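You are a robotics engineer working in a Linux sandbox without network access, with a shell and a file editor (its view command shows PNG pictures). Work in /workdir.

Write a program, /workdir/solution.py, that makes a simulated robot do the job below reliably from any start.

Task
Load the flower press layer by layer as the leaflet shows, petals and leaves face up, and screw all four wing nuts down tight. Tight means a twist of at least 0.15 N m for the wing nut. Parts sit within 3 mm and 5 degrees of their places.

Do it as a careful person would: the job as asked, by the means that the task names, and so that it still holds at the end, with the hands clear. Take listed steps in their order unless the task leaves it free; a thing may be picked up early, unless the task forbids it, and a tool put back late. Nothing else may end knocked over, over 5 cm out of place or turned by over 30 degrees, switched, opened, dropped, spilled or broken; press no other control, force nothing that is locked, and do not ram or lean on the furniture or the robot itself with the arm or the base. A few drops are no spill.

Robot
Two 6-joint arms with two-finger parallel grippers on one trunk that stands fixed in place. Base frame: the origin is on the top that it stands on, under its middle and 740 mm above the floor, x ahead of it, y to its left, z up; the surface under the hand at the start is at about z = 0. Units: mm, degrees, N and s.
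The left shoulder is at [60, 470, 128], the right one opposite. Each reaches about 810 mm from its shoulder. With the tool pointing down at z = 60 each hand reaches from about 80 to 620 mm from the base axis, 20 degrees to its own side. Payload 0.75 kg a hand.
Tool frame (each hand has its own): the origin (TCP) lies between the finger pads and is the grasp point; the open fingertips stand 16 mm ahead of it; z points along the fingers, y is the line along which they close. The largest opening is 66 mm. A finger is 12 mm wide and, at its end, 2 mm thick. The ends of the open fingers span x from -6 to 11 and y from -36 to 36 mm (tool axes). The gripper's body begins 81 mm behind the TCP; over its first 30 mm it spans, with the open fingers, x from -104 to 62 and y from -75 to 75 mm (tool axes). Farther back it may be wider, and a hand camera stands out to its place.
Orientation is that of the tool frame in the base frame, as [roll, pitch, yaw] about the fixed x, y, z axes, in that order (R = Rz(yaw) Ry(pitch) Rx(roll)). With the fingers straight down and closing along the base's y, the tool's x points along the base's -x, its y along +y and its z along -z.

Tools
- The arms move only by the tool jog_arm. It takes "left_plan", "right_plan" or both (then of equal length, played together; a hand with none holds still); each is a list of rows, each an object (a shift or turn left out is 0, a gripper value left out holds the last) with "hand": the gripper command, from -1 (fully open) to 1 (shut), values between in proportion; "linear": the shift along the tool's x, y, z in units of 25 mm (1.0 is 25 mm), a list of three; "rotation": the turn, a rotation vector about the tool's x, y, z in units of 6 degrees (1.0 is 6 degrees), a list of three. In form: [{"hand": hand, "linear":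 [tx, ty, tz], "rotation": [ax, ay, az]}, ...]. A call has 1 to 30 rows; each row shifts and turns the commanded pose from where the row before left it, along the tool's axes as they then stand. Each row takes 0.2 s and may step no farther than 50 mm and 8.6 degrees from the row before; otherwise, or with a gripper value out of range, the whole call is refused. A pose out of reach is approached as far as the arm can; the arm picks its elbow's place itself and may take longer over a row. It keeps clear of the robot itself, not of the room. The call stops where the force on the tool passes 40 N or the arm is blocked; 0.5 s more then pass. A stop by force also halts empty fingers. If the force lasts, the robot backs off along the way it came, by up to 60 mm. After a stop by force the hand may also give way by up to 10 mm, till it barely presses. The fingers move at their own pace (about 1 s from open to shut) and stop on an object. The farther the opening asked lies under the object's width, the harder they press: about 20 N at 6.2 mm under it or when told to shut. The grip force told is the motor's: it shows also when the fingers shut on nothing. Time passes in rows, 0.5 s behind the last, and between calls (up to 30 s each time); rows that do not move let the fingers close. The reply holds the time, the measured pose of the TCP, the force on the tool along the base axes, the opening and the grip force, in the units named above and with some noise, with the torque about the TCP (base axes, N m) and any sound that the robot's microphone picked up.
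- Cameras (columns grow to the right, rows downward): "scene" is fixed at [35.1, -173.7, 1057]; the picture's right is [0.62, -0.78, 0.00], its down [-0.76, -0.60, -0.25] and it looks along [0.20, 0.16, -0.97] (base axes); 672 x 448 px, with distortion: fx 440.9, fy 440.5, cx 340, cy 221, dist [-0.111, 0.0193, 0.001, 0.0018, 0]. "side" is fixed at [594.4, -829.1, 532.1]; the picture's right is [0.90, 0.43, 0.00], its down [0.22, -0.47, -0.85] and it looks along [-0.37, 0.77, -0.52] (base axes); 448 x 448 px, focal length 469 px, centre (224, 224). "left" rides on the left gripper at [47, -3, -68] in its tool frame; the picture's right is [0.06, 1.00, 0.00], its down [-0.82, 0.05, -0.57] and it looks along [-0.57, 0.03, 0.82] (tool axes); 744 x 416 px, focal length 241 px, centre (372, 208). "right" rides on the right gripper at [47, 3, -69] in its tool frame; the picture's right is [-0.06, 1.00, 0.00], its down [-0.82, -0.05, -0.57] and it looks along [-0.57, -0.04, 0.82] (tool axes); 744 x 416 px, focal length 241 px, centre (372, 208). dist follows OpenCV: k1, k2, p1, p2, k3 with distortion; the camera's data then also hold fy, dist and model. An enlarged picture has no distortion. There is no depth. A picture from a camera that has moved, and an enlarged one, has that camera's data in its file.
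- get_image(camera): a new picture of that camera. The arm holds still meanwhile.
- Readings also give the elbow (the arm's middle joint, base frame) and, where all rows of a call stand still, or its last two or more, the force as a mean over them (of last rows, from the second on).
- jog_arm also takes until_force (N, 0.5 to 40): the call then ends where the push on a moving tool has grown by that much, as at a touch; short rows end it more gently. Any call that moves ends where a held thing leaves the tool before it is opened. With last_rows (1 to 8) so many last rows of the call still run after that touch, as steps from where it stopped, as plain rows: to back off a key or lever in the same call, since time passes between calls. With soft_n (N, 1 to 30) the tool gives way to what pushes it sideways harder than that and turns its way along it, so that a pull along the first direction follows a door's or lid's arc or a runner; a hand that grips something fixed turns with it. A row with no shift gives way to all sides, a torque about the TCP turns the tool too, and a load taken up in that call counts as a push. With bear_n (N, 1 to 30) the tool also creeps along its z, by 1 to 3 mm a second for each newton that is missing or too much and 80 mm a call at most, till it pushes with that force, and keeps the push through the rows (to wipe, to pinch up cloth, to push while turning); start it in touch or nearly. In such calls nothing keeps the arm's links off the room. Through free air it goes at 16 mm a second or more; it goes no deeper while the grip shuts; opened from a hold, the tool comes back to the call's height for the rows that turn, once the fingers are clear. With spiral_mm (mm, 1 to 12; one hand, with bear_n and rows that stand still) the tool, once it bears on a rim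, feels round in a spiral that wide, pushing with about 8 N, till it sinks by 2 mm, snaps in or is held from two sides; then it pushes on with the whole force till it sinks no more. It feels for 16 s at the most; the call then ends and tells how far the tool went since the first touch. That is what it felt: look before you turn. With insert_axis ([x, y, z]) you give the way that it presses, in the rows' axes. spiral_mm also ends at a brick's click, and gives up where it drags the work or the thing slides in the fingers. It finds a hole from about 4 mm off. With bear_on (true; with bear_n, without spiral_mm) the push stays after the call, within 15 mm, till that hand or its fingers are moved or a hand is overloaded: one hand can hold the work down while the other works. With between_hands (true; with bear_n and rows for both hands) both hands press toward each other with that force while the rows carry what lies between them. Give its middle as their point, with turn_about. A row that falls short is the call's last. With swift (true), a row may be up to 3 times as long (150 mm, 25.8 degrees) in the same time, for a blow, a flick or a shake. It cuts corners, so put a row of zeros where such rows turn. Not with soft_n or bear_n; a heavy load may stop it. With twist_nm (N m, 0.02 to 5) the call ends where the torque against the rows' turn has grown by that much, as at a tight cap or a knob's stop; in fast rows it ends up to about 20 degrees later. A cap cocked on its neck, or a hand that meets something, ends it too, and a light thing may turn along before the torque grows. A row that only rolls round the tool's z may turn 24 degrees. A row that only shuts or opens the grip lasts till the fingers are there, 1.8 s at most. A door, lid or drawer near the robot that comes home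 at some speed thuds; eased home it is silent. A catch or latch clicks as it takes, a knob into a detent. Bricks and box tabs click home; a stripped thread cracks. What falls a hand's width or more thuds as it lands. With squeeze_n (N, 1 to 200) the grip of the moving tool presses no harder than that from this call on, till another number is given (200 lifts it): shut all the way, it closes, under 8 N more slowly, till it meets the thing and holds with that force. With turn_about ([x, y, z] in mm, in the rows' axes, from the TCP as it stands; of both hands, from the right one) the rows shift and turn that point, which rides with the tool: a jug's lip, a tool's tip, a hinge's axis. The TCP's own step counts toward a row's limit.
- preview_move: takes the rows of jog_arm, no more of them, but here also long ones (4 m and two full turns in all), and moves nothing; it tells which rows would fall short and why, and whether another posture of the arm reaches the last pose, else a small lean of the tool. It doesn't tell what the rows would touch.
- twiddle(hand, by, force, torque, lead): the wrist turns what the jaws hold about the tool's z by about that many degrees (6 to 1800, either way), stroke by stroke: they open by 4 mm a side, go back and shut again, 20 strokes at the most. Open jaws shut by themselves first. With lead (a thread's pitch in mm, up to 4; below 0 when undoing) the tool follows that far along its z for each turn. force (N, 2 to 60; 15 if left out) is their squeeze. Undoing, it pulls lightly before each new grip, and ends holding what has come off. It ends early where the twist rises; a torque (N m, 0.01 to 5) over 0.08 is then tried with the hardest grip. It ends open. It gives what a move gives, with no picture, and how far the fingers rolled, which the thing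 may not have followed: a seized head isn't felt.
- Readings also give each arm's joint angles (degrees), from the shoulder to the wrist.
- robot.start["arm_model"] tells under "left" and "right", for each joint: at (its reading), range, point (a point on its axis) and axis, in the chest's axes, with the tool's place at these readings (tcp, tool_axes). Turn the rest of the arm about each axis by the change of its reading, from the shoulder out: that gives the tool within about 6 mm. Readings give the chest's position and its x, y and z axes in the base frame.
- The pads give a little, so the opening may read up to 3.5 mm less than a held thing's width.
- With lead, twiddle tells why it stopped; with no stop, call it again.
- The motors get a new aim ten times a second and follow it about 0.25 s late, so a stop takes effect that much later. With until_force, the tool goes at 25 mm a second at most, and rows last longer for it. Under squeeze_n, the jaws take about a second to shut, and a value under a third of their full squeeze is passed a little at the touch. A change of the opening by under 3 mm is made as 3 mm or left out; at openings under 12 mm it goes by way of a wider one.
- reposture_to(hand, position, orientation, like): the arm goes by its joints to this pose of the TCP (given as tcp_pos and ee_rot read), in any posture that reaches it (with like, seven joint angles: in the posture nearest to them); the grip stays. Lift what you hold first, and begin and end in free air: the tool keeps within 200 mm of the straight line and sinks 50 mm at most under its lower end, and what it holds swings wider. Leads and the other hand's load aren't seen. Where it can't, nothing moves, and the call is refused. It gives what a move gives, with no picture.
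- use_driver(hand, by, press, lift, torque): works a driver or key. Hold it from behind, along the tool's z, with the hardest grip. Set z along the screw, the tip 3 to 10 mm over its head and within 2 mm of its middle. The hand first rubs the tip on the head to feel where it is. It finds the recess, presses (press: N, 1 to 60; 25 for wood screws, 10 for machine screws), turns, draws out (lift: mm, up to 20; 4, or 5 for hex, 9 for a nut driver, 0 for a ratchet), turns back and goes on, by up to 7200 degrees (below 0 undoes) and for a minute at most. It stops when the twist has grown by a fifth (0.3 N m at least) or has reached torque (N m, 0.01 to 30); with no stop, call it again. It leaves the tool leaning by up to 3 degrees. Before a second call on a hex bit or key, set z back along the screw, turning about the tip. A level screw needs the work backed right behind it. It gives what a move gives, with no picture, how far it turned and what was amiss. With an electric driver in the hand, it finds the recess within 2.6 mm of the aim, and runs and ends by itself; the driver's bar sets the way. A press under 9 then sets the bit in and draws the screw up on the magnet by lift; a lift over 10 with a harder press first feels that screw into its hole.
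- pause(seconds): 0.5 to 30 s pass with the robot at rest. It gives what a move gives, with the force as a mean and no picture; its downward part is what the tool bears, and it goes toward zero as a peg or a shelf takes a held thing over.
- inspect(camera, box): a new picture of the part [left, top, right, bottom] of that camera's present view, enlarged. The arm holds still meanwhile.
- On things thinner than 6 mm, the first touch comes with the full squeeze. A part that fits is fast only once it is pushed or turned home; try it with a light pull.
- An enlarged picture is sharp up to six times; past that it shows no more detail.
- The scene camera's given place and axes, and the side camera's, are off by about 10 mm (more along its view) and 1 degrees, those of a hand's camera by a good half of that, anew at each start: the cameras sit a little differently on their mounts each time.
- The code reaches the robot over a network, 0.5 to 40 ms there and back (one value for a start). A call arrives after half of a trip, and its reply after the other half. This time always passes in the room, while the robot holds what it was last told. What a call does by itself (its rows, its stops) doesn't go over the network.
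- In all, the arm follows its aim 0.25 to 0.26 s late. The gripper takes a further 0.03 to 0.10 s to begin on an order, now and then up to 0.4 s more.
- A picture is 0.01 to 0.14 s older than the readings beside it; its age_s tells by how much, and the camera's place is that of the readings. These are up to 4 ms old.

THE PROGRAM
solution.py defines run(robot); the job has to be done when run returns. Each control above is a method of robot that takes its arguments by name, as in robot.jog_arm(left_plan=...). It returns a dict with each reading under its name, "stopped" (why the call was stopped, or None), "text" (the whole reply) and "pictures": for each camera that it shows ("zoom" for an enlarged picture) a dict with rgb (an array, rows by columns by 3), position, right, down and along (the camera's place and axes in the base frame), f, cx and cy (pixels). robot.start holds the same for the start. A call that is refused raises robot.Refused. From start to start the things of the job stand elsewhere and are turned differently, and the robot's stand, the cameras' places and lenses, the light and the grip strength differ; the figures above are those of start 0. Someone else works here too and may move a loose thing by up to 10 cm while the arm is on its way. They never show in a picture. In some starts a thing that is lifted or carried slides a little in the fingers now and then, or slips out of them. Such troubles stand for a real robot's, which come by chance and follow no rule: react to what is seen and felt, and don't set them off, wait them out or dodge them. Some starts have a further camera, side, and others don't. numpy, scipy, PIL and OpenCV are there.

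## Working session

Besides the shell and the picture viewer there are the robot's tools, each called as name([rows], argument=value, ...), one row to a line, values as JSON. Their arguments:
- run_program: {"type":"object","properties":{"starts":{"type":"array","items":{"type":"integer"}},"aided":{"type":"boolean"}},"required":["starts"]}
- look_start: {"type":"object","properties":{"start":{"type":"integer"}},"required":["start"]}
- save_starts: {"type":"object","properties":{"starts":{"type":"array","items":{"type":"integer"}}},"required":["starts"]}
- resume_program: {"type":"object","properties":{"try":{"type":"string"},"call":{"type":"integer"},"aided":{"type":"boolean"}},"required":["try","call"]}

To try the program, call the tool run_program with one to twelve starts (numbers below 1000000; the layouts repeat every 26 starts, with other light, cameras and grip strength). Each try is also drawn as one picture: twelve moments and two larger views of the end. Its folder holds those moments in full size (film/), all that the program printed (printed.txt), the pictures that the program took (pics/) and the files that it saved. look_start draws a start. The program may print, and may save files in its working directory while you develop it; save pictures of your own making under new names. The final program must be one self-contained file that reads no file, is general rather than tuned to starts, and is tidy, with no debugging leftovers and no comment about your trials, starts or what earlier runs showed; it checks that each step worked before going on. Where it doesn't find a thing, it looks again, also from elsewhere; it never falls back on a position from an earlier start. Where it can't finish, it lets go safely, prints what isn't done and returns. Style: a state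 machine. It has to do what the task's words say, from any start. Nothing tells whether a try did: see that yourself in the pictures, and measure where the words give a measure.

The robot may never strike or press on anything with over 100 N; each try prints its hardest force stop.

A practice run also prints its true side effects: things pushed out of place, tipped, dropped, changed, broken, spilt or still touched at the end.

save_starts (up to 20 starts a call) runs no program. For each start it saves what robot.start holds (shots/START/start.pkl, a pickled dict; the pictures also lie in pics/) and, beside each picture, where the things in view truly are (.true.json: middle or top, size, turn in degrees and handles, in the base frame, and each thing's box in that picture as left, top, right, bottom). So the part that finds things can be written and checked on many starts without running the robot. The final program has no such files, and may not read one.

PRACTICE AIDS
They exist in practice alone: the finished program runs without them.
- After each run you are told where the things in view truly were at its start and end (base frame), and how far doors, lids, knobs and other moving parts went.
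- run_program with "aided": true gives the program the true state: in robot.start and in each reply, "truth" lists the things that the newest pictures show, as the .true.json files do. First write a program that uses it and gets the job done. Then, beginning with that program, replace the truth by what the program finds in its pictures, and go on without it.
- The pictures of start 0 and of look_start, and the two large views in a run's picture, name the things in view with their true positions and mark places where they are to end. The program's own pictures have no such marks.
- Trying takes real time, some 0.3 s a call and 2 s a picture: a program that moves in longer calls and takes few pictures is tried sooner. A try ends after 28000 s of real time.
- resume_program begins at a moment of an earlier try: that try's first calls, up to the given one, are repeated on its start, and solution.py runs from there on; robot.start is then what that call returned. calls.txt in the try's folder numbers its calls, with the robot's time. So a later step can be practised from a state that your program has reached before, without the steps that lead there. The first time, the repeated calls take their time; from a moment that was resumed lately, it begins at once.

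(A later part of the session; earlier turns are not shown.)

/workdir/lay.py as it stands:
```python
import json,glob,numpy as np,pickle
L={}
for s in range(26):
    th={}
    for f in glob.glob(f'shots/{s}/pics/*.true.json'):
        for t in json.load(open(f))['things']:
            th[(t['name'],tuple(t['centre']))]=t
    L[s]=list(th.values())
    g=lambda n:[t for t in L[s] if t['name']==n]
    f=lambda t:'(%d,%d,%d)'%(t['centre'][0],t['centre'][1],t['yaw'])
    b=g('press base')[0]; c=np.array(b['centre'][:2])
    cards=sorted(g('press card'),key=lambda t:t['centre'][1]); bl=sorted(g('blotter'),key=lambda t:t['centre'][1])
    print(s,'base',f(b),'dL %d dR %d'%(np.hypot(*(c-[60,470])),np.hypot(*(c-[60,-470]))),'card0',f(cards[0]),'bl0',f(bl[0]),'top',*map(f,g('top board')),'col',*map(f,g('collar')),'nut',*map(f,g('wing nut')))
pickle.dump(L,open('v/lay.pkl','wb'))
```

```bash
cd /workdir; for f in n0 n1 n2 n3 n4 n5 n6 n7 n8; do echo "#### $f"; cat dev/$f.py; done; python3 lay.py | cut -c1-260 | head -30
```

```text
#### n0
def lying(x,y,heading,roll=0): return level(x,y,7.05,heading)@turn(2,90)@turn(0,90)@turn(2,roll)
def heading_of(T): return np.degrees(np.arctan2(T[1,2],T[0,2]))
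def roll_of(T): return np.degrees(np.arcsin(T[2,0]))
def strain(q):
    if q is None: return 1e9
    lo=np.array([-170,-40,62,-60,38,-150]); hi=np.array([170,50,146,60,108,150])
    return np.maximum(np.maximum(lo-q,q-hi),0).sum()
def truth_nut(robot,a,N):
    a.shoot(box=[200,0,544,200]); t=true_of(robot,'nut',N); print('   truth',t); hd=t['yaw']-90
    if t['tilt']<30: return level(*t['centre'][:2],0,t['yaw'])
    return lying(t['centre'][0]-9.5*np.cos(hd*DEG),t['centre'][1]-9.5*np.sin(hd*DEG),hd)
def GL(N,lean,flip=0,low=.8):
    T=pointing_down(heading_of(N)+flip,lean); c=4+lean/14
    T=shift(*carry(N,[0,0,14]))@T@shift(-c,0,-10)
    z=carry(T,[(-1,0,16),(8.8,0,16)])[:,2].min()
    return T@shift(z=(z-low-(N[2,3]-7.05)*0)/np.cos(lean*DEG))
def nutfit(robot,a,N,slack,text,doubt=(2,2,5,3),yaw=3,margin=12):
    return spot(robot,a,NUT,N,slack,text,doubt,yaw,margin=margin)
def pick(robot,a,N,lean,flip,sq):
    a.grip(50); a.travel(shift(z=50)@GL(N,lean,flip),100); print('  pick',lean,a.joints)
    N=nutfit(robot,a,N,8,'nut_high',(4,1,5,5),8,25).pose
    for i in range(2):
        a.settle(shift(z=18)@GL(N,lean,flip),.8); N=nutfit(robot,a,N,3,'nut_low',(2,1,4,3)).pose
    a.lower(GL(N,lean,flip),6); print('   at',a.tool[:3,3]-GL(N,lean,flip)[:3,3],'roll %.0f'%roll_of(N)); a.grip(0,squeeze_n=sq)
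    H=inverse(a.tool)@N
    f=nutfit(robot,a,a.tool@H,3,'nut_gripped'); print('   gap',a.gap,'roll %.0f'%roll_of(f.pose),carry(inverse(a.tool)@f.pose,[0,0,14]))
    a.rise(45,10)
    f=nutfit(robot,a,a.tool@H,3,'nut_held'); print('   gap',a.gap,'roll %.0f'%roll_of(f.pose),carry(inverse(a.tool)@f.pose,[0,0,14])); return inverse(a.tool)@f.pose
def put(robot,a,T,H):
    low=carry(T@H,NUT.corners)[:,2].min(); T=shift(z=.5-low)@T; print('  put',tilt_of(T@H),a.solve(T))
    a.travel(shift(z=30)@T,45); H=inverse(a.tool)@nutfit(robot,a,a.tool@H,3,'nut_over').pose
    T=shift(z=.5-carry(T@H,NUT.corners)[:,2].min())@T
    a.settle(shift(z=15)@T,2); a.lower(T,6); print('   at',a.tool[:3,3]-T[:3,3],a.force); U=a.tool@H
    nutfit(robot,a,U,3,'nut_down')
    a.grip(46); a.shoot(); a.play(a.line(a.goal@shift(z=-30),15)); a.rise(70); return U
#### n1
def run(robot):
    robot=Proxy(robot,447); st=load('/workdir/runs/021_start9/state_447.pkl',robot); arms,B,h=st['arms'],st['B'],st['h']; a=arms['right']
    for k,e in pickle.load(open('/workdir/v/cal9.pkl','rb')).items(): arms[k].body.errors=e
    a.grip(52)
    N=lying(235,-270.5,-144)
    for k in range(5):
        try:
            if tilt_of(N)<30: U=N; break
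            if abs(wrap(heading_of(N)+78))>25:
                H=pick(robot,a,N,0,0 if strain(a.solve(GL(N,0,0)))<=strain(a.solve(GL(N,0,180))) else 180,6); T=pinch((380,-400,10),102,0,4)
                if abs(wrap(heading_of(T@H)+78))>90: T=pinch((380,-400,10),-78,0,4)
                N=put(robot,a,T,H); N=lying(*N[:2,3],heading_of(N))
            H=pick(robot,a,N,-28,0,6)
            U=flat(put(robot,a,pinch((380,-400,20),-78,42,4),H),0)
            a.travel(pinch((*U[:2,3],60),-78,0,3),90); N=truth_nut(robot,a,U)
        except Trouble as e:
            print('trouble',e); N=a.tool; a.grip(52); a.travel(pinch((*N[:2,3],100),0,-15,3),100); N=truth_nut(robot,a,N)
    f=nutfit(robot,a,N,8,'nut_up',(4,2,.5,8),12,20); print(true_of(robot,'nut',f.pose))
    a.grip(52); dump(dict(arms=arms,B=B,h=h,U=f.pose),f'state_{robot.n}.pkl'); print(robot.n)
#### n2
def press(TOP): return Shape([prism(PLANK,TOP-12.5,TOP)]+[stud(p,TOP+9) for p in STUDS],[(PLANK,TOP)])
def run(robot):
    robot=Proxy(robot,513); st=load('/workdir/runs/025_start9/state_513.pkl',robot); arms,B,U=st['arms'],st['B'],st['U']; a=arms['right']
    G=pointing_down(90)@shift(-1,0,0); G[2,3]=17.5
    U=min((flat(U,0)@turn(2,k) for k in(0,180)),key=lambda U:strain(a.solve(U@G)))
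    a.grip(46); a.travel(shift(z=50)@U@G,80)
    for i in range(2):
        a.settle(shift(z=26)@U@G,.8); f=nutfit(robot,a,U,4,'up',(2,1,.5,3)); U=flat(f.pose,0)
    a.lower(U@G,6); print('at',carry(inverse(U),a.tool[:3,3])); a.grip(0,squeeze_n=12)
    H=inverse(a.tool)@U
    S=carry(B,[62,-28,0]); print(S)
    def over(z,j6):
        T=min((level(*S[:2],z,y)@inverse(H) for y in range(0,360,5)),key=lambda T:abs(a.body.joints(T)[5]-j6)); return T
    a.travel(over(STUD_TOP+40,-90),130)
    f=nutfit(robot,a,a.tool@H,3,'held',(2,2,3,3)); H=inverse(a.tool)@f.pose; print(D(to_twist(G@H)),a.gap)
    ST=Shape([stud((0,0),65.5)],[(circle(2.05,16),STUD_TOP),(circle(8.65),65.5),(circle(4.5),65.5)])
    for z in(30,14):
        a.settle(over(STUD_TOP+z,-90),.7)
        f=spot(robot,a,ST,level(*S,0),4,'stud',(2,1,.2,.1),0,cover=(NUT,a.tool@H),margin=16); S=f.pose[:3,3]
    T=over(S[2]+STUD_TOP+6,-90); a.settle(T,.4); print('miss',carry(a.tool@H,[0,0,0])-S, tilt_of(a.tool@H))
    a.shoot(box=[272,104,472,216])
    def rep(t): print(t,'nut',(carry(a.tool@H,[0,0,0])-S),'j6 %.1f'%a.joints[5],'lag',a.joints-a.aim,'F',a.force,'T',a.torque,'gap',a.gap)
    rep('above')
    a.lower(shift(z=-10)@T,3); rep('down'); a.shoot(box=[272,104,472,216])
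    s=1 if forward('right',a.joints)[1][5,5]<0 else -1; print('sense',s)
    dump(dict(arms=arms,B=B,S=S,H=H),f'state_{robot.n}.pkl')
    for k in range(3):
        print(a.send([a.aim+[0,0,0,0,0,s*60]])); rep('turn')
    f=nutfit(robot,a,a.tool@H,3,'turned',(2,2,3,3)); print(true_of(robot,'nut',f.pose))
    a.grip(44); rep('open')
    f=nutfit(robot,a,a.tool@H,3,'opened',(2,2,3,3)); print(true_of(robot,'nut',f.pose))
    dump(dict(arms=arms,B=B,S=S,H=H),f'state_{robot.n}.pkl'); print(robot.n)
#### n3
def run(robot):
    robot=Proxy(robot,555); st=load('/workdir/runs/026_start9/state_555.pkl',robot); arms,B,S,H=st['arms'],st['B'],st['S'],st['H']; a=arms['right']
    N=level(*S[:2],71,-121)
    f=nutfit(robot,a,N,5,'opened',(2,1,.5,3)); N=flat(f.pose,f.pose[2,3])
    def rep(t): print(t,'tool',(a.tool[:3,3]-N[:3,3]),'j6 %.1f'%a.joints[5],'lag6 %.1f'%(a.joints-a.aim)[5],'F',a.force,'T',a.torque,'gap',a.gap,robot.t)
    def over(z,j6):
        return min((flat(N,z)@pointing_down(90+y) for y in (0,180)),key=lambda T:abs(a.body.joints(T)[5]-j6))
    a.grip(44); a.rise(120); a.travel(over(110,-90),110)
    f=nutfit(robot,a,N,5,'above',(2,1,.5,3)); N=flat(f.pose,f.pose[2,3])
    a.settle(over(N[2,3]+32,-90),.5)
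    f=nutfit(robot,a,N,3,'above',(2,1,.5,3)); N=flat(f.pose,f.pose[2,3])
    a.lower(over(N[2,3]+11,-90),6); rep('down')
    for k in range(20):
        a.grip(0,squeeze_n=15); rep('shut'); q=a.aim
        r=a.send([q+[0,0,0,0,0,180]],twist_nm=0.25); rep('turned')
        if r: print(robot.last['text'])
        f=nutfit(robot,a,a.tool@inverse(pointing_down(90))@shift(z=N[2,3]-a.tool[2,3]),3,'turned',(2,1,1,3),8); t=true_of(robot,'nut',f.pose); print(t)
        a.grip(43); rep('open')
        if r: break
        a.play([q,q])
        N=flat(N,f.pose[2,3])
    dump(dict(arms=arms,B=B,S=S,N=N),f'state_{robot.n}.pkl'); print(robot.n)
#### n4
def run(robot):
    robot=Proxy(robot,617); st=load('/workdir/runs/028_start9/state_617.pkl',robot); arms,B,S=st['arms'],st['B'],st['S']; a=arms['right']
    N=level(306.6,16.9,66,-88)
    def rep(t): print(t,'tool',(a.tool[:3,3]-N[:3,3]),'j6 %.1f'%a.joints[5],'lag6 %.1f'%(a.joints-a.aim)[5],'F',a.force,'T',a.torque,'gap',a.gap,robot.t)
    def over(z,j6):
        return min((flat(N,z)@pointing_down(y)@shift(-1.5) for y in (0,180)),key=lambda T:abs(a.body.joints(T)[5]-j6))
    a.grip(44); a.rise(120); a.travel(over(115,-70),110)
    f=nutfit(robot,a,N,5,'above',(2,1,.5,3),8); N=flat(f.pose,f.pose[2,3])
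    a.settle(over(N[2,3]+40,-70),.8)
    f=nutfit(robot,a,N,3,'above',(2,1,.5,3)); N=flat(f.pose,f.pose[2,3])
    a.lower(over(N[2,3]+18,-70),6); rep('down')
    a.grip(0,squeeze_n=200); rep('shut'); H=inverse(a.tool)@N
    dump(dict(arms=arms,B=B,S=S,N=N),f'state_{robot.n}.pkl')
    for k in range(14):
        r=a.send([a.aim+[0,0,0,0,0,d] for d in(4,8,12)]); rep('turned')
        f=nutfit(robot,a,a.tool@H,3,'turned',(2,1,1,6),14); H=inverse(a.tool)@f.pose; t=true_of(robot,'nut',f.pose); print('    ',t['yaw'],t['foot_top_z'],true_of(robot,'base',B)['yaw'])
        if r: break
    a.grip(43); rep('open')
    dump(dict(arms=arms,B=B,S=S,N=N),f'state_{robot.n}.pkl'); print(robot.n)
#### n5
def run(robot):
    robot=Proxy(robot,657); st=load('/workdir/runs/029_start9/state_657.pkl',robot); arms,B,S,N=st['arms'],st['B'],st['S'],st['N']; a=arms['right']
    def rep(t): print(t,'j6 %.1f'%a.joints[5],'lag6 %.1f'%(a.joints-a.aim)[5],'Tz',a.torque[2],'gap',a.gap,'z %.1f'%a.tool[2,3],end=' ')
    N=level(306.3,16.3,65.6,139.8); q=a.aim+[0,-.3,0,0,0,-180]
    for s in range(4):
        a.play([q,q]); a.grip(0,squeeze_n=200); rep('shut'); print()
        for k in range(6):
            r=a.send([a.aim+[0,0,0,0,0,d] for d in range(5,31,5)],twist_nm=.3); rep('turned')
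            a.shoot(box=[272,104,472,216]); t=true_of(robot,'nut',N); print('    ',t['yaw'],t['foot_top_z'],true_of(robot,'base',B)['yaw'],true_of(robot,'base',B)['centre'])
            if r: print(r); break
        a.grip(43)
        if r: break
    dump(dict(arms=arms,B=B,S=S,N=N),f'state_{robot.n}.pkl'); print(robot.n)
#### n6
def run(robot):
    robot=Proxy(robot,694); st=load('/workdir/runs/030_start9/state_694.pkl',robot); arms,B,S,N=st['arms'],st['B'],st['S'],st['N']; a=arms['right']
    def rep(t):
        s=a.shoot(box=[222,74,522,242]); n=true_of(robot,'nut',N); b=true_of(robot,'base',B)
        print(t,'j6 %.1f'%a.joints[5],'lag6 %.1f'%(a.joints-a.aim)[5],'Tz',a.torque[2],'Fz',a.force[2],'gap',a.gap,'z %.1f'%a.tool[2,3],'nut',n['yaw'],'rel',wrap(n['yaw']-b['yaw']),b['centre'])
    N=level(310,13,65,-87)
    def over(z,j6):
        return min((flat(N,z)@pointing_down(y)@shift(-1.5) for y in (0,180)),key=lambda T:abs(a.body.joints(T)[5]-j6))
    a.grip(44); a.rise(120); a.travel(over(115,-70),110)
    f=nutfit(robot,a,N,5,'above',(2,1,.5,3),8); N=flat(f.pose,f.pose[2,3])
    a.settle(over(N[2,3]+40,-70),.8)
    f=nutfit(robot,a,N,3,'above',(2,1,.5,3)); N=flat(f.pose,f.pose[2,3])
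    a.lower(over(N[2,3]+19,-70),6); rep('down')
    a.grip(0,squeeze_n=200); rep('shut')
    a.send([a.aim+[0,0,0,0,0,d] for d in(10,20,30)]); rep('free')
    for k in range(7):
        a.send([a.aim+[0,0,0,0,0,d] for d in(1,2,3)]); rep('free')
    for k in range(12):
        r=a.send([a.aim+[0,0,0,0,0,d] for d in(0,0,1,2,3,4)],bear_n=12); rep('bear')
        if r: break
    a.grip(43); rep('open')
    dump(dict(arms=arms,B=B,S=S,N=N),f'state_{robot.n}.pkl'); print(robot.n)
#### n7
def run(robot):
    robot=Proxy(robot,749); st=load('/workdir/runs/031_start9/state_749.pkl',robot); arms,B,S,N=st['arms'],st['B'],st['S'],st['N']; a=arms['right']
    def rep(t):
        s=a.shoot(box=[222,74,522,242]); n=true_of(robot,'nut',N); b=true_of(robot,'base',B)
        print(t,robot.t,'z %.1f'%a.tool[2,3],'nut',n['yaw'],'rel',wrap(n['yaw']-b['yaw']),b['centre'],n['foot_top_z'],true_of(robot,'top',N))
    rep('start')
    for k in range(4): robot.pause(seconds=3); rep('pause')
    a.aim=a.joints; a.rise(120); rep('up')
    for k in range(3): robot.pause(seconds=20); rep('pause')
#### n8
def run(robot):
    robot=Proxy(robot,749); st=load('/workdir/runs/031_start9/state_749.pkl',robot); arms,B,S,N=st['arms'],st['B'],st['S'],st['N']; a=arms['right']
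    def rep(t):
        nonlocal N
        f=Fit(a.shoot(carry(N,NUT.corners*1.5)),NUT,N,2,8,(2,1,.5,5)); n=true_of(robot,'nut',N); b=true_of(robot,'base',B)
        if f.score>.6: N=flat(f.pose,f.pose[2,3])
        print(t,robot.t,'j6 %.1f'%a.joints[5],'lag %.1f'%(a.joints-a.aim)[5],'Tz',a.torque[2],'rel',wrap(n['yaw']-b['yaw']),'see %.1f z%.2f s%.1f'%(yaw_of(N),N[2,3],f.score),b['yaw'])
    N=level(309,14,65,-140)
    a.aim=a.joints; a.aim_known=False; a.rise(110); rep('up')
    for k in range(8): robot.pause(seconds=1); rep('p')
    def over(z,j6):
        return min((flat(N,z)@pointing_down(y)@shift(-1.5) for y in (0,180)),key=lambda T:abs(a.body.joints(T)[5]-j6))
    a.travel(over(115,0),110); rep('over')
    a.settle(over(N[2,3]+40,0),.8); rep('over')
    a.lower(over(N[2,3]+20,0),6); a.grip(0,squeeze_n=200); rep('shut %.1f'%a.gap)
    for k in range(8):
        a.send([a.aim-[0,0,0,0,0,d] for d in(3,6,9)]); rep('back')
    for k in range(30):
        a.send([a.aim+[0,0,0,0,0,d] for d in np.array((3,6,9))*(1 if (a.aim-a.joints)[5]<.9 else .4)]); rep('fwd')
        if (a.aim-a.joints)[5]>2.2: break
    a.grip(43); rep('open')
    for k in range(6): robot.pause(seconds=2); rep('p')
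    a.rise(110); rep('up')
    for k in range(6): robot.pause(seconds=2); rep('p')
    dump(dict(arms=arms,B=B,S=S,N=N),f'state_{robot.n}.pkl'); print(robot.n)
0 base (299,-99,-4) dL 617 dR 441 card0 (181,56,9) bl0 (354,88,12) top (465,-259,-82) col (464,-47,-123) (186,-185,-80) (292,-318,-16) (274,-276,-7) nut (129,-61,88) (191,-244,-99)
1 base (395,-29,19) dL 601 dR 553 card0 (262,114,1) bl0 (438,122,4) top (453,-173,-6) col (196,-58,78) (225,-109,68) (334,-150,116) (200,-364,-113) nut (178,-125,-161) (335,-209,-30)
2 base (304,70,-169) dL 468 dR 592 card0 (243,240,-8) bl0 (418,219,-5) top (425,-143,145) col (187,-258,115) (476,-27,87) (328,-366,156) (70,-188,-84) nut (113,-12,-163) (287,-109,163)
3 base (374,-107,107) dL 656 dR 479 card0 (187,94,-10) bl0 (361,68,-7) top (453,-347,162) col (488,-90,101) (276,-132,-32) (167,-192,78) (148,-149,5) nut (213,-257,65) (261,-193,161)
4 base (336,77,159) dL 480 dR 612 card0 (256,234,1) bl0 (431,242,4) top (448,-100,106) col (162,166,-81) (282,-87,96) (87,-199,-6) (364,-218,-79) nut (73,-39,-145) (308,-129,87)
5 base (443,-244,3) dL 810 dR 444 card0 (193,207,-16) bl0 (363,162,-13) top (429,-409,-156) col (417,-157,-44) (274,35,-128) (350,2,-132) (293,-238,154) nut (415,-94,150) (273,-196,-178)
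6 base (371,-27,15) dL 586 dR 541 card0 (229,104,2) bl0 (404,113,5) top (439,-248,-90) col (132,-317,70) (192,-63,-10) (201,-5,81) (441,-400,180) nut (293,-255,98) (246,-254,28)
7 base (127,-61,102) dL 535 dR 414 card0 (252,125,2) bl0 (427,136,5) top (435,-305,-127) col (270,-387,34) (265,-440,-133) (305,-120,145) (455,-117,174) nut (151,-217,41) (233,-246,21)
8 base (286,-48,-14) dL 565 dR 478 card0 (259,142,0) bl0 (435,147,3) top (541,-328,137) col (479,22,-23) (396,-289,-84) (244,-176,137) (367,-250,50) nut (303,-144,99) (277,-239,60)
9 base (279,-42,86) dL 556 dR 480 card0 (237,100,7) bl0 (411,125,10) top (456,-251,-74) col (96,-283,150) (418,23,-57) (269,-362,-107) (485,-392,99) nut (438,-73,159) (339,-213,-79)
10 base (274,-53,-107) dL 565 dR 468 card0 (210,119,-8) bl0 (385,98,-5) top (443,-118,-102) col (380,10,-108) (353,-450,-6) (279,-475,55) (202,-186,173) nut (341,-198,6) (92,-240,119)
11 base (315,-25,-155) dL 556 dR 512 card0 (250,118,-2) bl0 (426,115,1) top (362,-203,65) col (463,-370,-141) (458,-73,53) (90,-251,3) nut (142,-170,21) (209,-254,7) (345,-362,-157)
12 base (313,31,121) dL 506 dR 561 card0 (254,213,-5) bl0 (430,201,-2) top (385,-265,-29) col (104,-349,179) (284,-117,112) (80,-145,129) (207,-230,131) nut (88,-11,-42) (338,-152,141)
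13 base (397,-59,164) dL 627 dR 531 card0 (261,88,10) bl0 (433,122,13) top (438,-250,-116) col (212,-357,136) (335,-410,166) (226,-42,50) (328,-205,118) nut (185,-139,11) (258,-204,60)
14 base (301,-51,-112) dL 574 dR 483 card0 (205,131,-8) bl0 (380,111,-5) top (402,-330,-105) col (303,-375,-157) (481,-34,-109) (151,-105,-70) (215,-477,21) nut (243,-187,20) (326,-212,167)
15 base (411,-154,95) dL 715 dR 472 card0 (200,48,-5) bl0 (375,38,-2) top (475,-406,-98) col (333,-262,67) (128,-277,-75) (487,-159,-147) (273,-32,-78) nut (324,-187,-16) (225,-261,178)
16 base (325,-49,70) dL 582 dR 497 card0 (266,115,-1) bl0 (442,117,2) top (374,-422,-18) col (146,-57,-56) (180,-252,-67) (203,25,160) (265,-174,-85) nut (381,-192,165) (75,-217,14)
17 base (427,-51,-68) dL 637 dR 557 card0 (204,122,-7) bl0 (379,105,-4) top (430,-461,-96) col (483,-262,148) (212,-46,177) (311,-133,-142) (245,-307,-69) nut (393,-180,13) (222,-173,158)
18 base (326,-38,-154) dL 573 dR 507 card0 (190,132,-13) bl0 (362,98,-10) top (437,-308,-88) col (312,-327,-71) (447,-69,69) (386,-169,-97) (446,-140,172) nut (140,-199,72) (309,-384,-78)
19 base (367,-22,-10) dL 579 dR 543 card0 (215,93,1) bl0 (390,101,4) top (269,-514,21) col (118,-262,-98) (220,-202,78) (204,-348,-107) (247,-110,80) nut (263,-163,-164) (188,-258,-148)
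20 base (249,58,-128) dL 453 dR 560 card0 (224,233,-10) bl0 (398,208,-7) top (459,-231,-177) col (431,-123,-130) (174,-165,-40) (508,-67,-105) (412,-77,77) nut (298,-150,-25) (300,-201,-23)
21 base (236,-39,-147) dL 538 dR 465 card0 (255,149,-5) bl0 (431,139,-2) top (438,-192,-82) col (229,-239,49) (291,69,68) (326,-291,174) (355,-210,-121) nut (235,-143,7) (208,-324,-50)
22 base (315,-135,98) dL 656 dR 421 card0 (184,19,-7) bl0 (360,3,-4) top (400,-334,109) col (410,-75,53) (282,-439,118) (284,-301,148) (441,-165,-4) nut (179,-80,-156) (154,-215,166)
23 base (431,-151,-119) dL 723 dR 489 card0 (226,128,-6) bl0 (401,113,-3) top (398,-323,159) col (282,-121,152) (374,35,-56) (359,-499,147) (126,-295,161) nut (226,-114,29) (171,-140,4)
24 base (330,-45,-90) dL 581 dR 503 card0 (204,113,-6) bl0 (379,99,-3) top (458,-266,1) col (192,-35,-50) (230,25,100) (395,-152,-147) (242,-125,34) nut (238,-72,-124) (269,-218,-146)
25 base (395,65,9) dL 525 dR 631 card0 (252,230,-3) bl0 (428,226,0) top (404,-238,172) col (265,-396,28) (454,-100,102) (248,37,-106) (501,-66,-14) nut (221,-48,108) (314,-53,129)
```

View /workdir/start0/pics/000_scene.png

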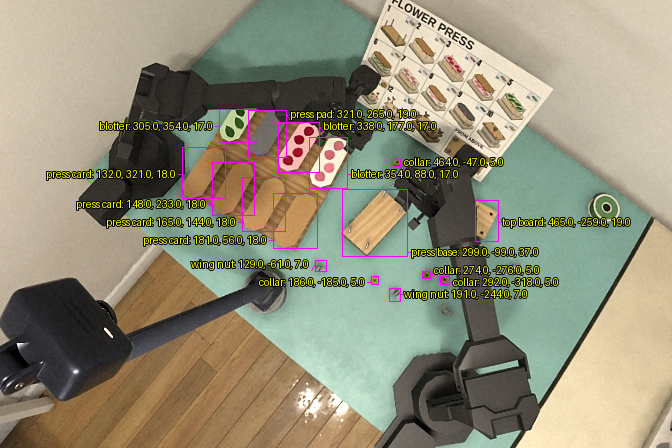

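```bash
cd /workdir; ls runs | tail -8; cat dev/p4.py | head -30 | cut -c1-330; grep -v '^  \[' runs/033_start9/printed.txt | cut -c1-110 | sed -n '12,60p'
```

```text
027_start9
028_start9
029_start9
030_start9
031_start9
032_start9
033_start9
034_start0
def lying(x,y,heading): return level(x,y,7.05,heading)@turn(2,90)@turn(0,90)
def heading_of(T): return np.degrees(np.arctan2(T[1,2],T[0,2]))
def truth_nut(robot,a,N):
    a.shoot(box=[200,0,544,200]); t=true_of(robot,'nut',N); print('   truth',t); hd=t['yaw']-90
    return lying(t['centre'][0]-9.5*np.cos(hd*DEG),t['centre'][1]-9.5*np.sin(hd*DEG),hd)
def run(robot):
    robot=Proxy(robot,447); st=load('/workdir/runs/021_start9/state_447.pkl',robot); arms,B,h=st['arms'],st['B'],st['h']; a=arms['right']
    for k,e in pickle.load(open('/workdir/v/cal9.pkl','rb')).items(): arms[k].body.errors=e
    a.grip(52)
    hd=-144; N=lying(235,-270.5,hd)
    def G(N,lean,flip=0): return pinch(carry(N,[0,0,14]),heading_of(N)+flip,lean,4)
    def pick(N,lean,flip):
        a.travel(shift(z=60)@G(N,lean,flip),100); print(a.joints)
        f=spot(robot,a,NUT,N,8,'nut_high',(4,2,3,5),8,margin=25); N=f.pose
        a.settle(shift(z=20)@G(N,lean,flip),1); f=spot(robot,a,NUT,N,3,'nut_low',(2,2,3,3),3); N=f.pose
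        a.lower(G(N,lean,flip)); print('   at',a.tool[:3,3]-G(N,lean,flip)[:3,3],a.force); a.grip(0,squeeze_n=12); print('   gap',a.gap)
        H=inverse(a.tool)@N
        f=spot(robot,a,NUT,a.tool@H,3,'nut_gripped',(2,2,5,3),3); print('   dH',D(to_twist(inverse(a.tool@H)@f.pose)))
        a.rise(60,12)
        f=spot(robot,a,NUT,a.tool@H,3,'nut_held',(2,2,5,3),3); print('   dH',D(to_twist(inverse(a.tool@H)@f.pose)),a.gap); return inverse(a.tool)@f.pose
    def put(T,H):
        low=carry(T@H,NUT.corners)[:,2].min(); T=shift(z=.5-low)@T; print(tilt_of(T@H),a.solve(T))
        a.travel(shift(z=40)@T,70); a.settle(shift(z=15)@T,2); a.lower(T); print('   at',a.tool[:3,3]-T[:3,3],a.force); U=a.tool@H
        f=spot(robot,a,NUT,U,3,'nut_down',(2,2,5,3),3)
        a.grip(52); a.shoot(); a.rise(90); return U
    for k in range(4):
        try:
            H=pick(N,0,180 if abs(wrap(heading_of(N)-30))>90 else 0); T=pinch((380,-400,10),102,0,4)
            if abs(wrap(heading_of(T@H)+78))>90: T=pinch((380,-400,10),-78,0,4)
            N=put(T,H); N=lying(*N[:2,3],heading_of(N))
shut 12.7 1213.2 j6 4.3 lag -0.2 Tz 0.01 rel -147.0 see -123.4 z64.46 s0.9 22.0
back 1214.4 j6 -4.0 lag 0.5 Tz -0.06 rel -146.0 see -123.3 z64.75 s0.8 22.0
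back 1215.6 j6 -12.6 lag 0.9 Tz -0.14 rel -145.0 see -122.5 z64.71 s0.8 22.0
back 1216.8 j6 -21.7 lag 0.7 Tz -0.07 rel -143.0 see -120.2 z64.46 s0.9 22.0
back 1217.9 j6 -31.2 lag 0.2 Tz -0.13 rel -133.0 see -110.8 z64.60 s0.8 22.0
back 1219.1 j6 -39.9 lag 0.6 Tz -0.06 rel -125.0 see -102.2 z64.63 s0.9 22.0
back 1220.2 j6 -48.9 lag 0.6 Tz -0.07 rel -116.0 see -93.2 z64.46 s0.9 22.0
back 1221.4 j6 -57.9 lag 0.5 Tz -0.03 rel -107.0 see -84.1 z64.34 s0.8 22.0
back 1222.7 j6 -67.1 lag 0.4 Tz -0.03 rel -98.0 see -89.7 z64.35 s0.7 22.0
fwd 1223.8 j6 -59.0 lag -0.5 Tz 0.06 rel -105.0 see -82.8 z64.41 s0.9 22.0
fwd 1225.0 j6 -49.9 lag -0.4 Tz 0.01 rel -114.0 see -91.9 z64.38 s0.8 22.0
fwd 1226.2 j6 -40.9 lag -0.4 Tz 0.01 rel -123.0 see -100.9 z64.58 s0.9 22.0
fwd 1227.3 j6 -32.0 lag -0.5 Tz 0.02 rel -132.0 see -100.9 z64.58 s0.4 22.0
fwd 1228.5 j6 -23.1 lag -0.7 Tz 0.08 rel -141.0 see -100.9 z64.58 s0.6 22.0
fwd 1229.7 j6 -13.8 lag -0.4 Tz 0.05 rel -150.0 see -100.9 z64.58 s0.4 22.0
fwd 1230.8 j6 -4.8 lag -0.4 Tz 0.01 rel -159.0 see -100.9 z64.58 s0.4 22.0
fwd 1232.0 j6 3.2 lag -1.3 Tz 0.11 rel -162.0 see -100.9 z64.58 s0.3 22.0
fwd 1233.2 j6 6.7 lag -1.5 Tz 0.17 rel -162.0 see -100.9 z64.58 s0.2 22.0
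fwd 1234.3 j6 10.2 lag -1.6 Tz 0.21 rel -162.0 see -100.9 z64.58 s0.3 22.0
fwd 1235.5 j6 14.1 lag -1.2 Tz 0.19 rel -162.0 see -100.9 z64.58 s0.4 22.0
fwd 1236.7 j6 17.8 lag -1.1 Tz 0.17 rel -162.0 see -100.9 z64.58 s0.4 22.0
fwd 1237.8 j6 21.7 lag -0.9 Tz 0.09 rel -162.0 see -100.9 z64.58 s0.3 22.0
fwd 1239.0 j6 30.5 lag -1.0 Tz 0.15 rel -162.0 see -100.9 z64.58 s0.5 22.0
fwd 1240.2 j6 34.2 lag -0.9 Tz 0.11 rel -162.0 see -100.9 z64.58 s0.6 22.0
fwd 1241.3 j6 37.4 lag -1.3 Tz 0.19 rel -162.0 see -100.9 z64.58 s0.6 22.0
fwd 1242.5 j6 41.0 lag -1.3 Tz 0.19 rel -162.0 see -100.9 z64.58 s0.5 22.0
fwd 1243.6 j6 44.6 lag -1.3 Tz 0.22 rel -162.0 see -100.7 z64.76 s0.6 22.0
fwd 1244.8 j6 48.5 lag -1.0 Tz 0.13 rel -162.0 see -95.1 z64.99 s0.7 22.0
fwd 1245.9 j6 51.6 lag -1.6 Tz 0.2 rel -162.0 see -95.1 z64.99 s0.5 22.0
fwd 1247.1 j6 54.0 lag -2.7 Tz 0.42 rel -162.0 see -106.3 z65.40 s0.7 22.0
open 1248.2 j6 56.5 lag -0.2 Tz 0.0 rel -161.0 see -106.3 z65.40 s0.4 22.0
p 1250.8 j6 56.5 lag -0.2 Tz 0.0 rel -160.0 see -106.3 z65.40 s0.4 22.0
p 1253.4 j6 56.5 lag -0.2 Tz 0.0 rel -160.0 see -106.3 z65.40 s0.4 22.0
p 1255.9 j6 56.5 lag -0.2 Tz 0.0 rel -160.0 see -106.3 z65.40 s0.4 22.0
p 1258.5 j6 56.5 lag -0.2 Tz 0.0 rel -160.0 see -106.3 z65.40 s0.4 22.0
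p 1261.1 j6 56.5 lag -0.2 Tz 0.0 rel -160.0 see -106.3 z65.40 s0.5 22.0
p 1263.6 j6 56.5 lag -0.2 Tz 0.0 rel -160.0 see -106.3 z65.40 s0.4 22.0
up 1265.0 j6 56.8 lag 0.1 Tz 0.05 rel -160.0 see -106.3 z65.40 s0.4 22.0
p 1267.6 j6 56.8 lag 0.1 Tz 0.05 rel -159.0 see -106.3 z65.40 s0.4 22.0
p 1270.1 j6 56.8 lag 0.1 Tz 0.05 rel -159.0 see -106.3 z65.40 s0.4 22.0
p 1272.7 j6 56.8 lag 0.1 Tz 0.05 rel -159.0 see -106.3 z65.40 s0.3 22.0
p 1275.3 j6 56.8 lag 0.1 Tz 0.05 rel -159.0 see -106.3 z65.40 s0.3 22.0
p 1277.8 j6 56.8 lag 0.1 Tz 0.05 rel -159.0 see -106.3 z65.40 s0.3 22.0
p 1280.4 j6 56.8 lag 0.1 Tz 0.05 rel -159.0 see -106.3 z65.40 s0.4 22.0
863
```

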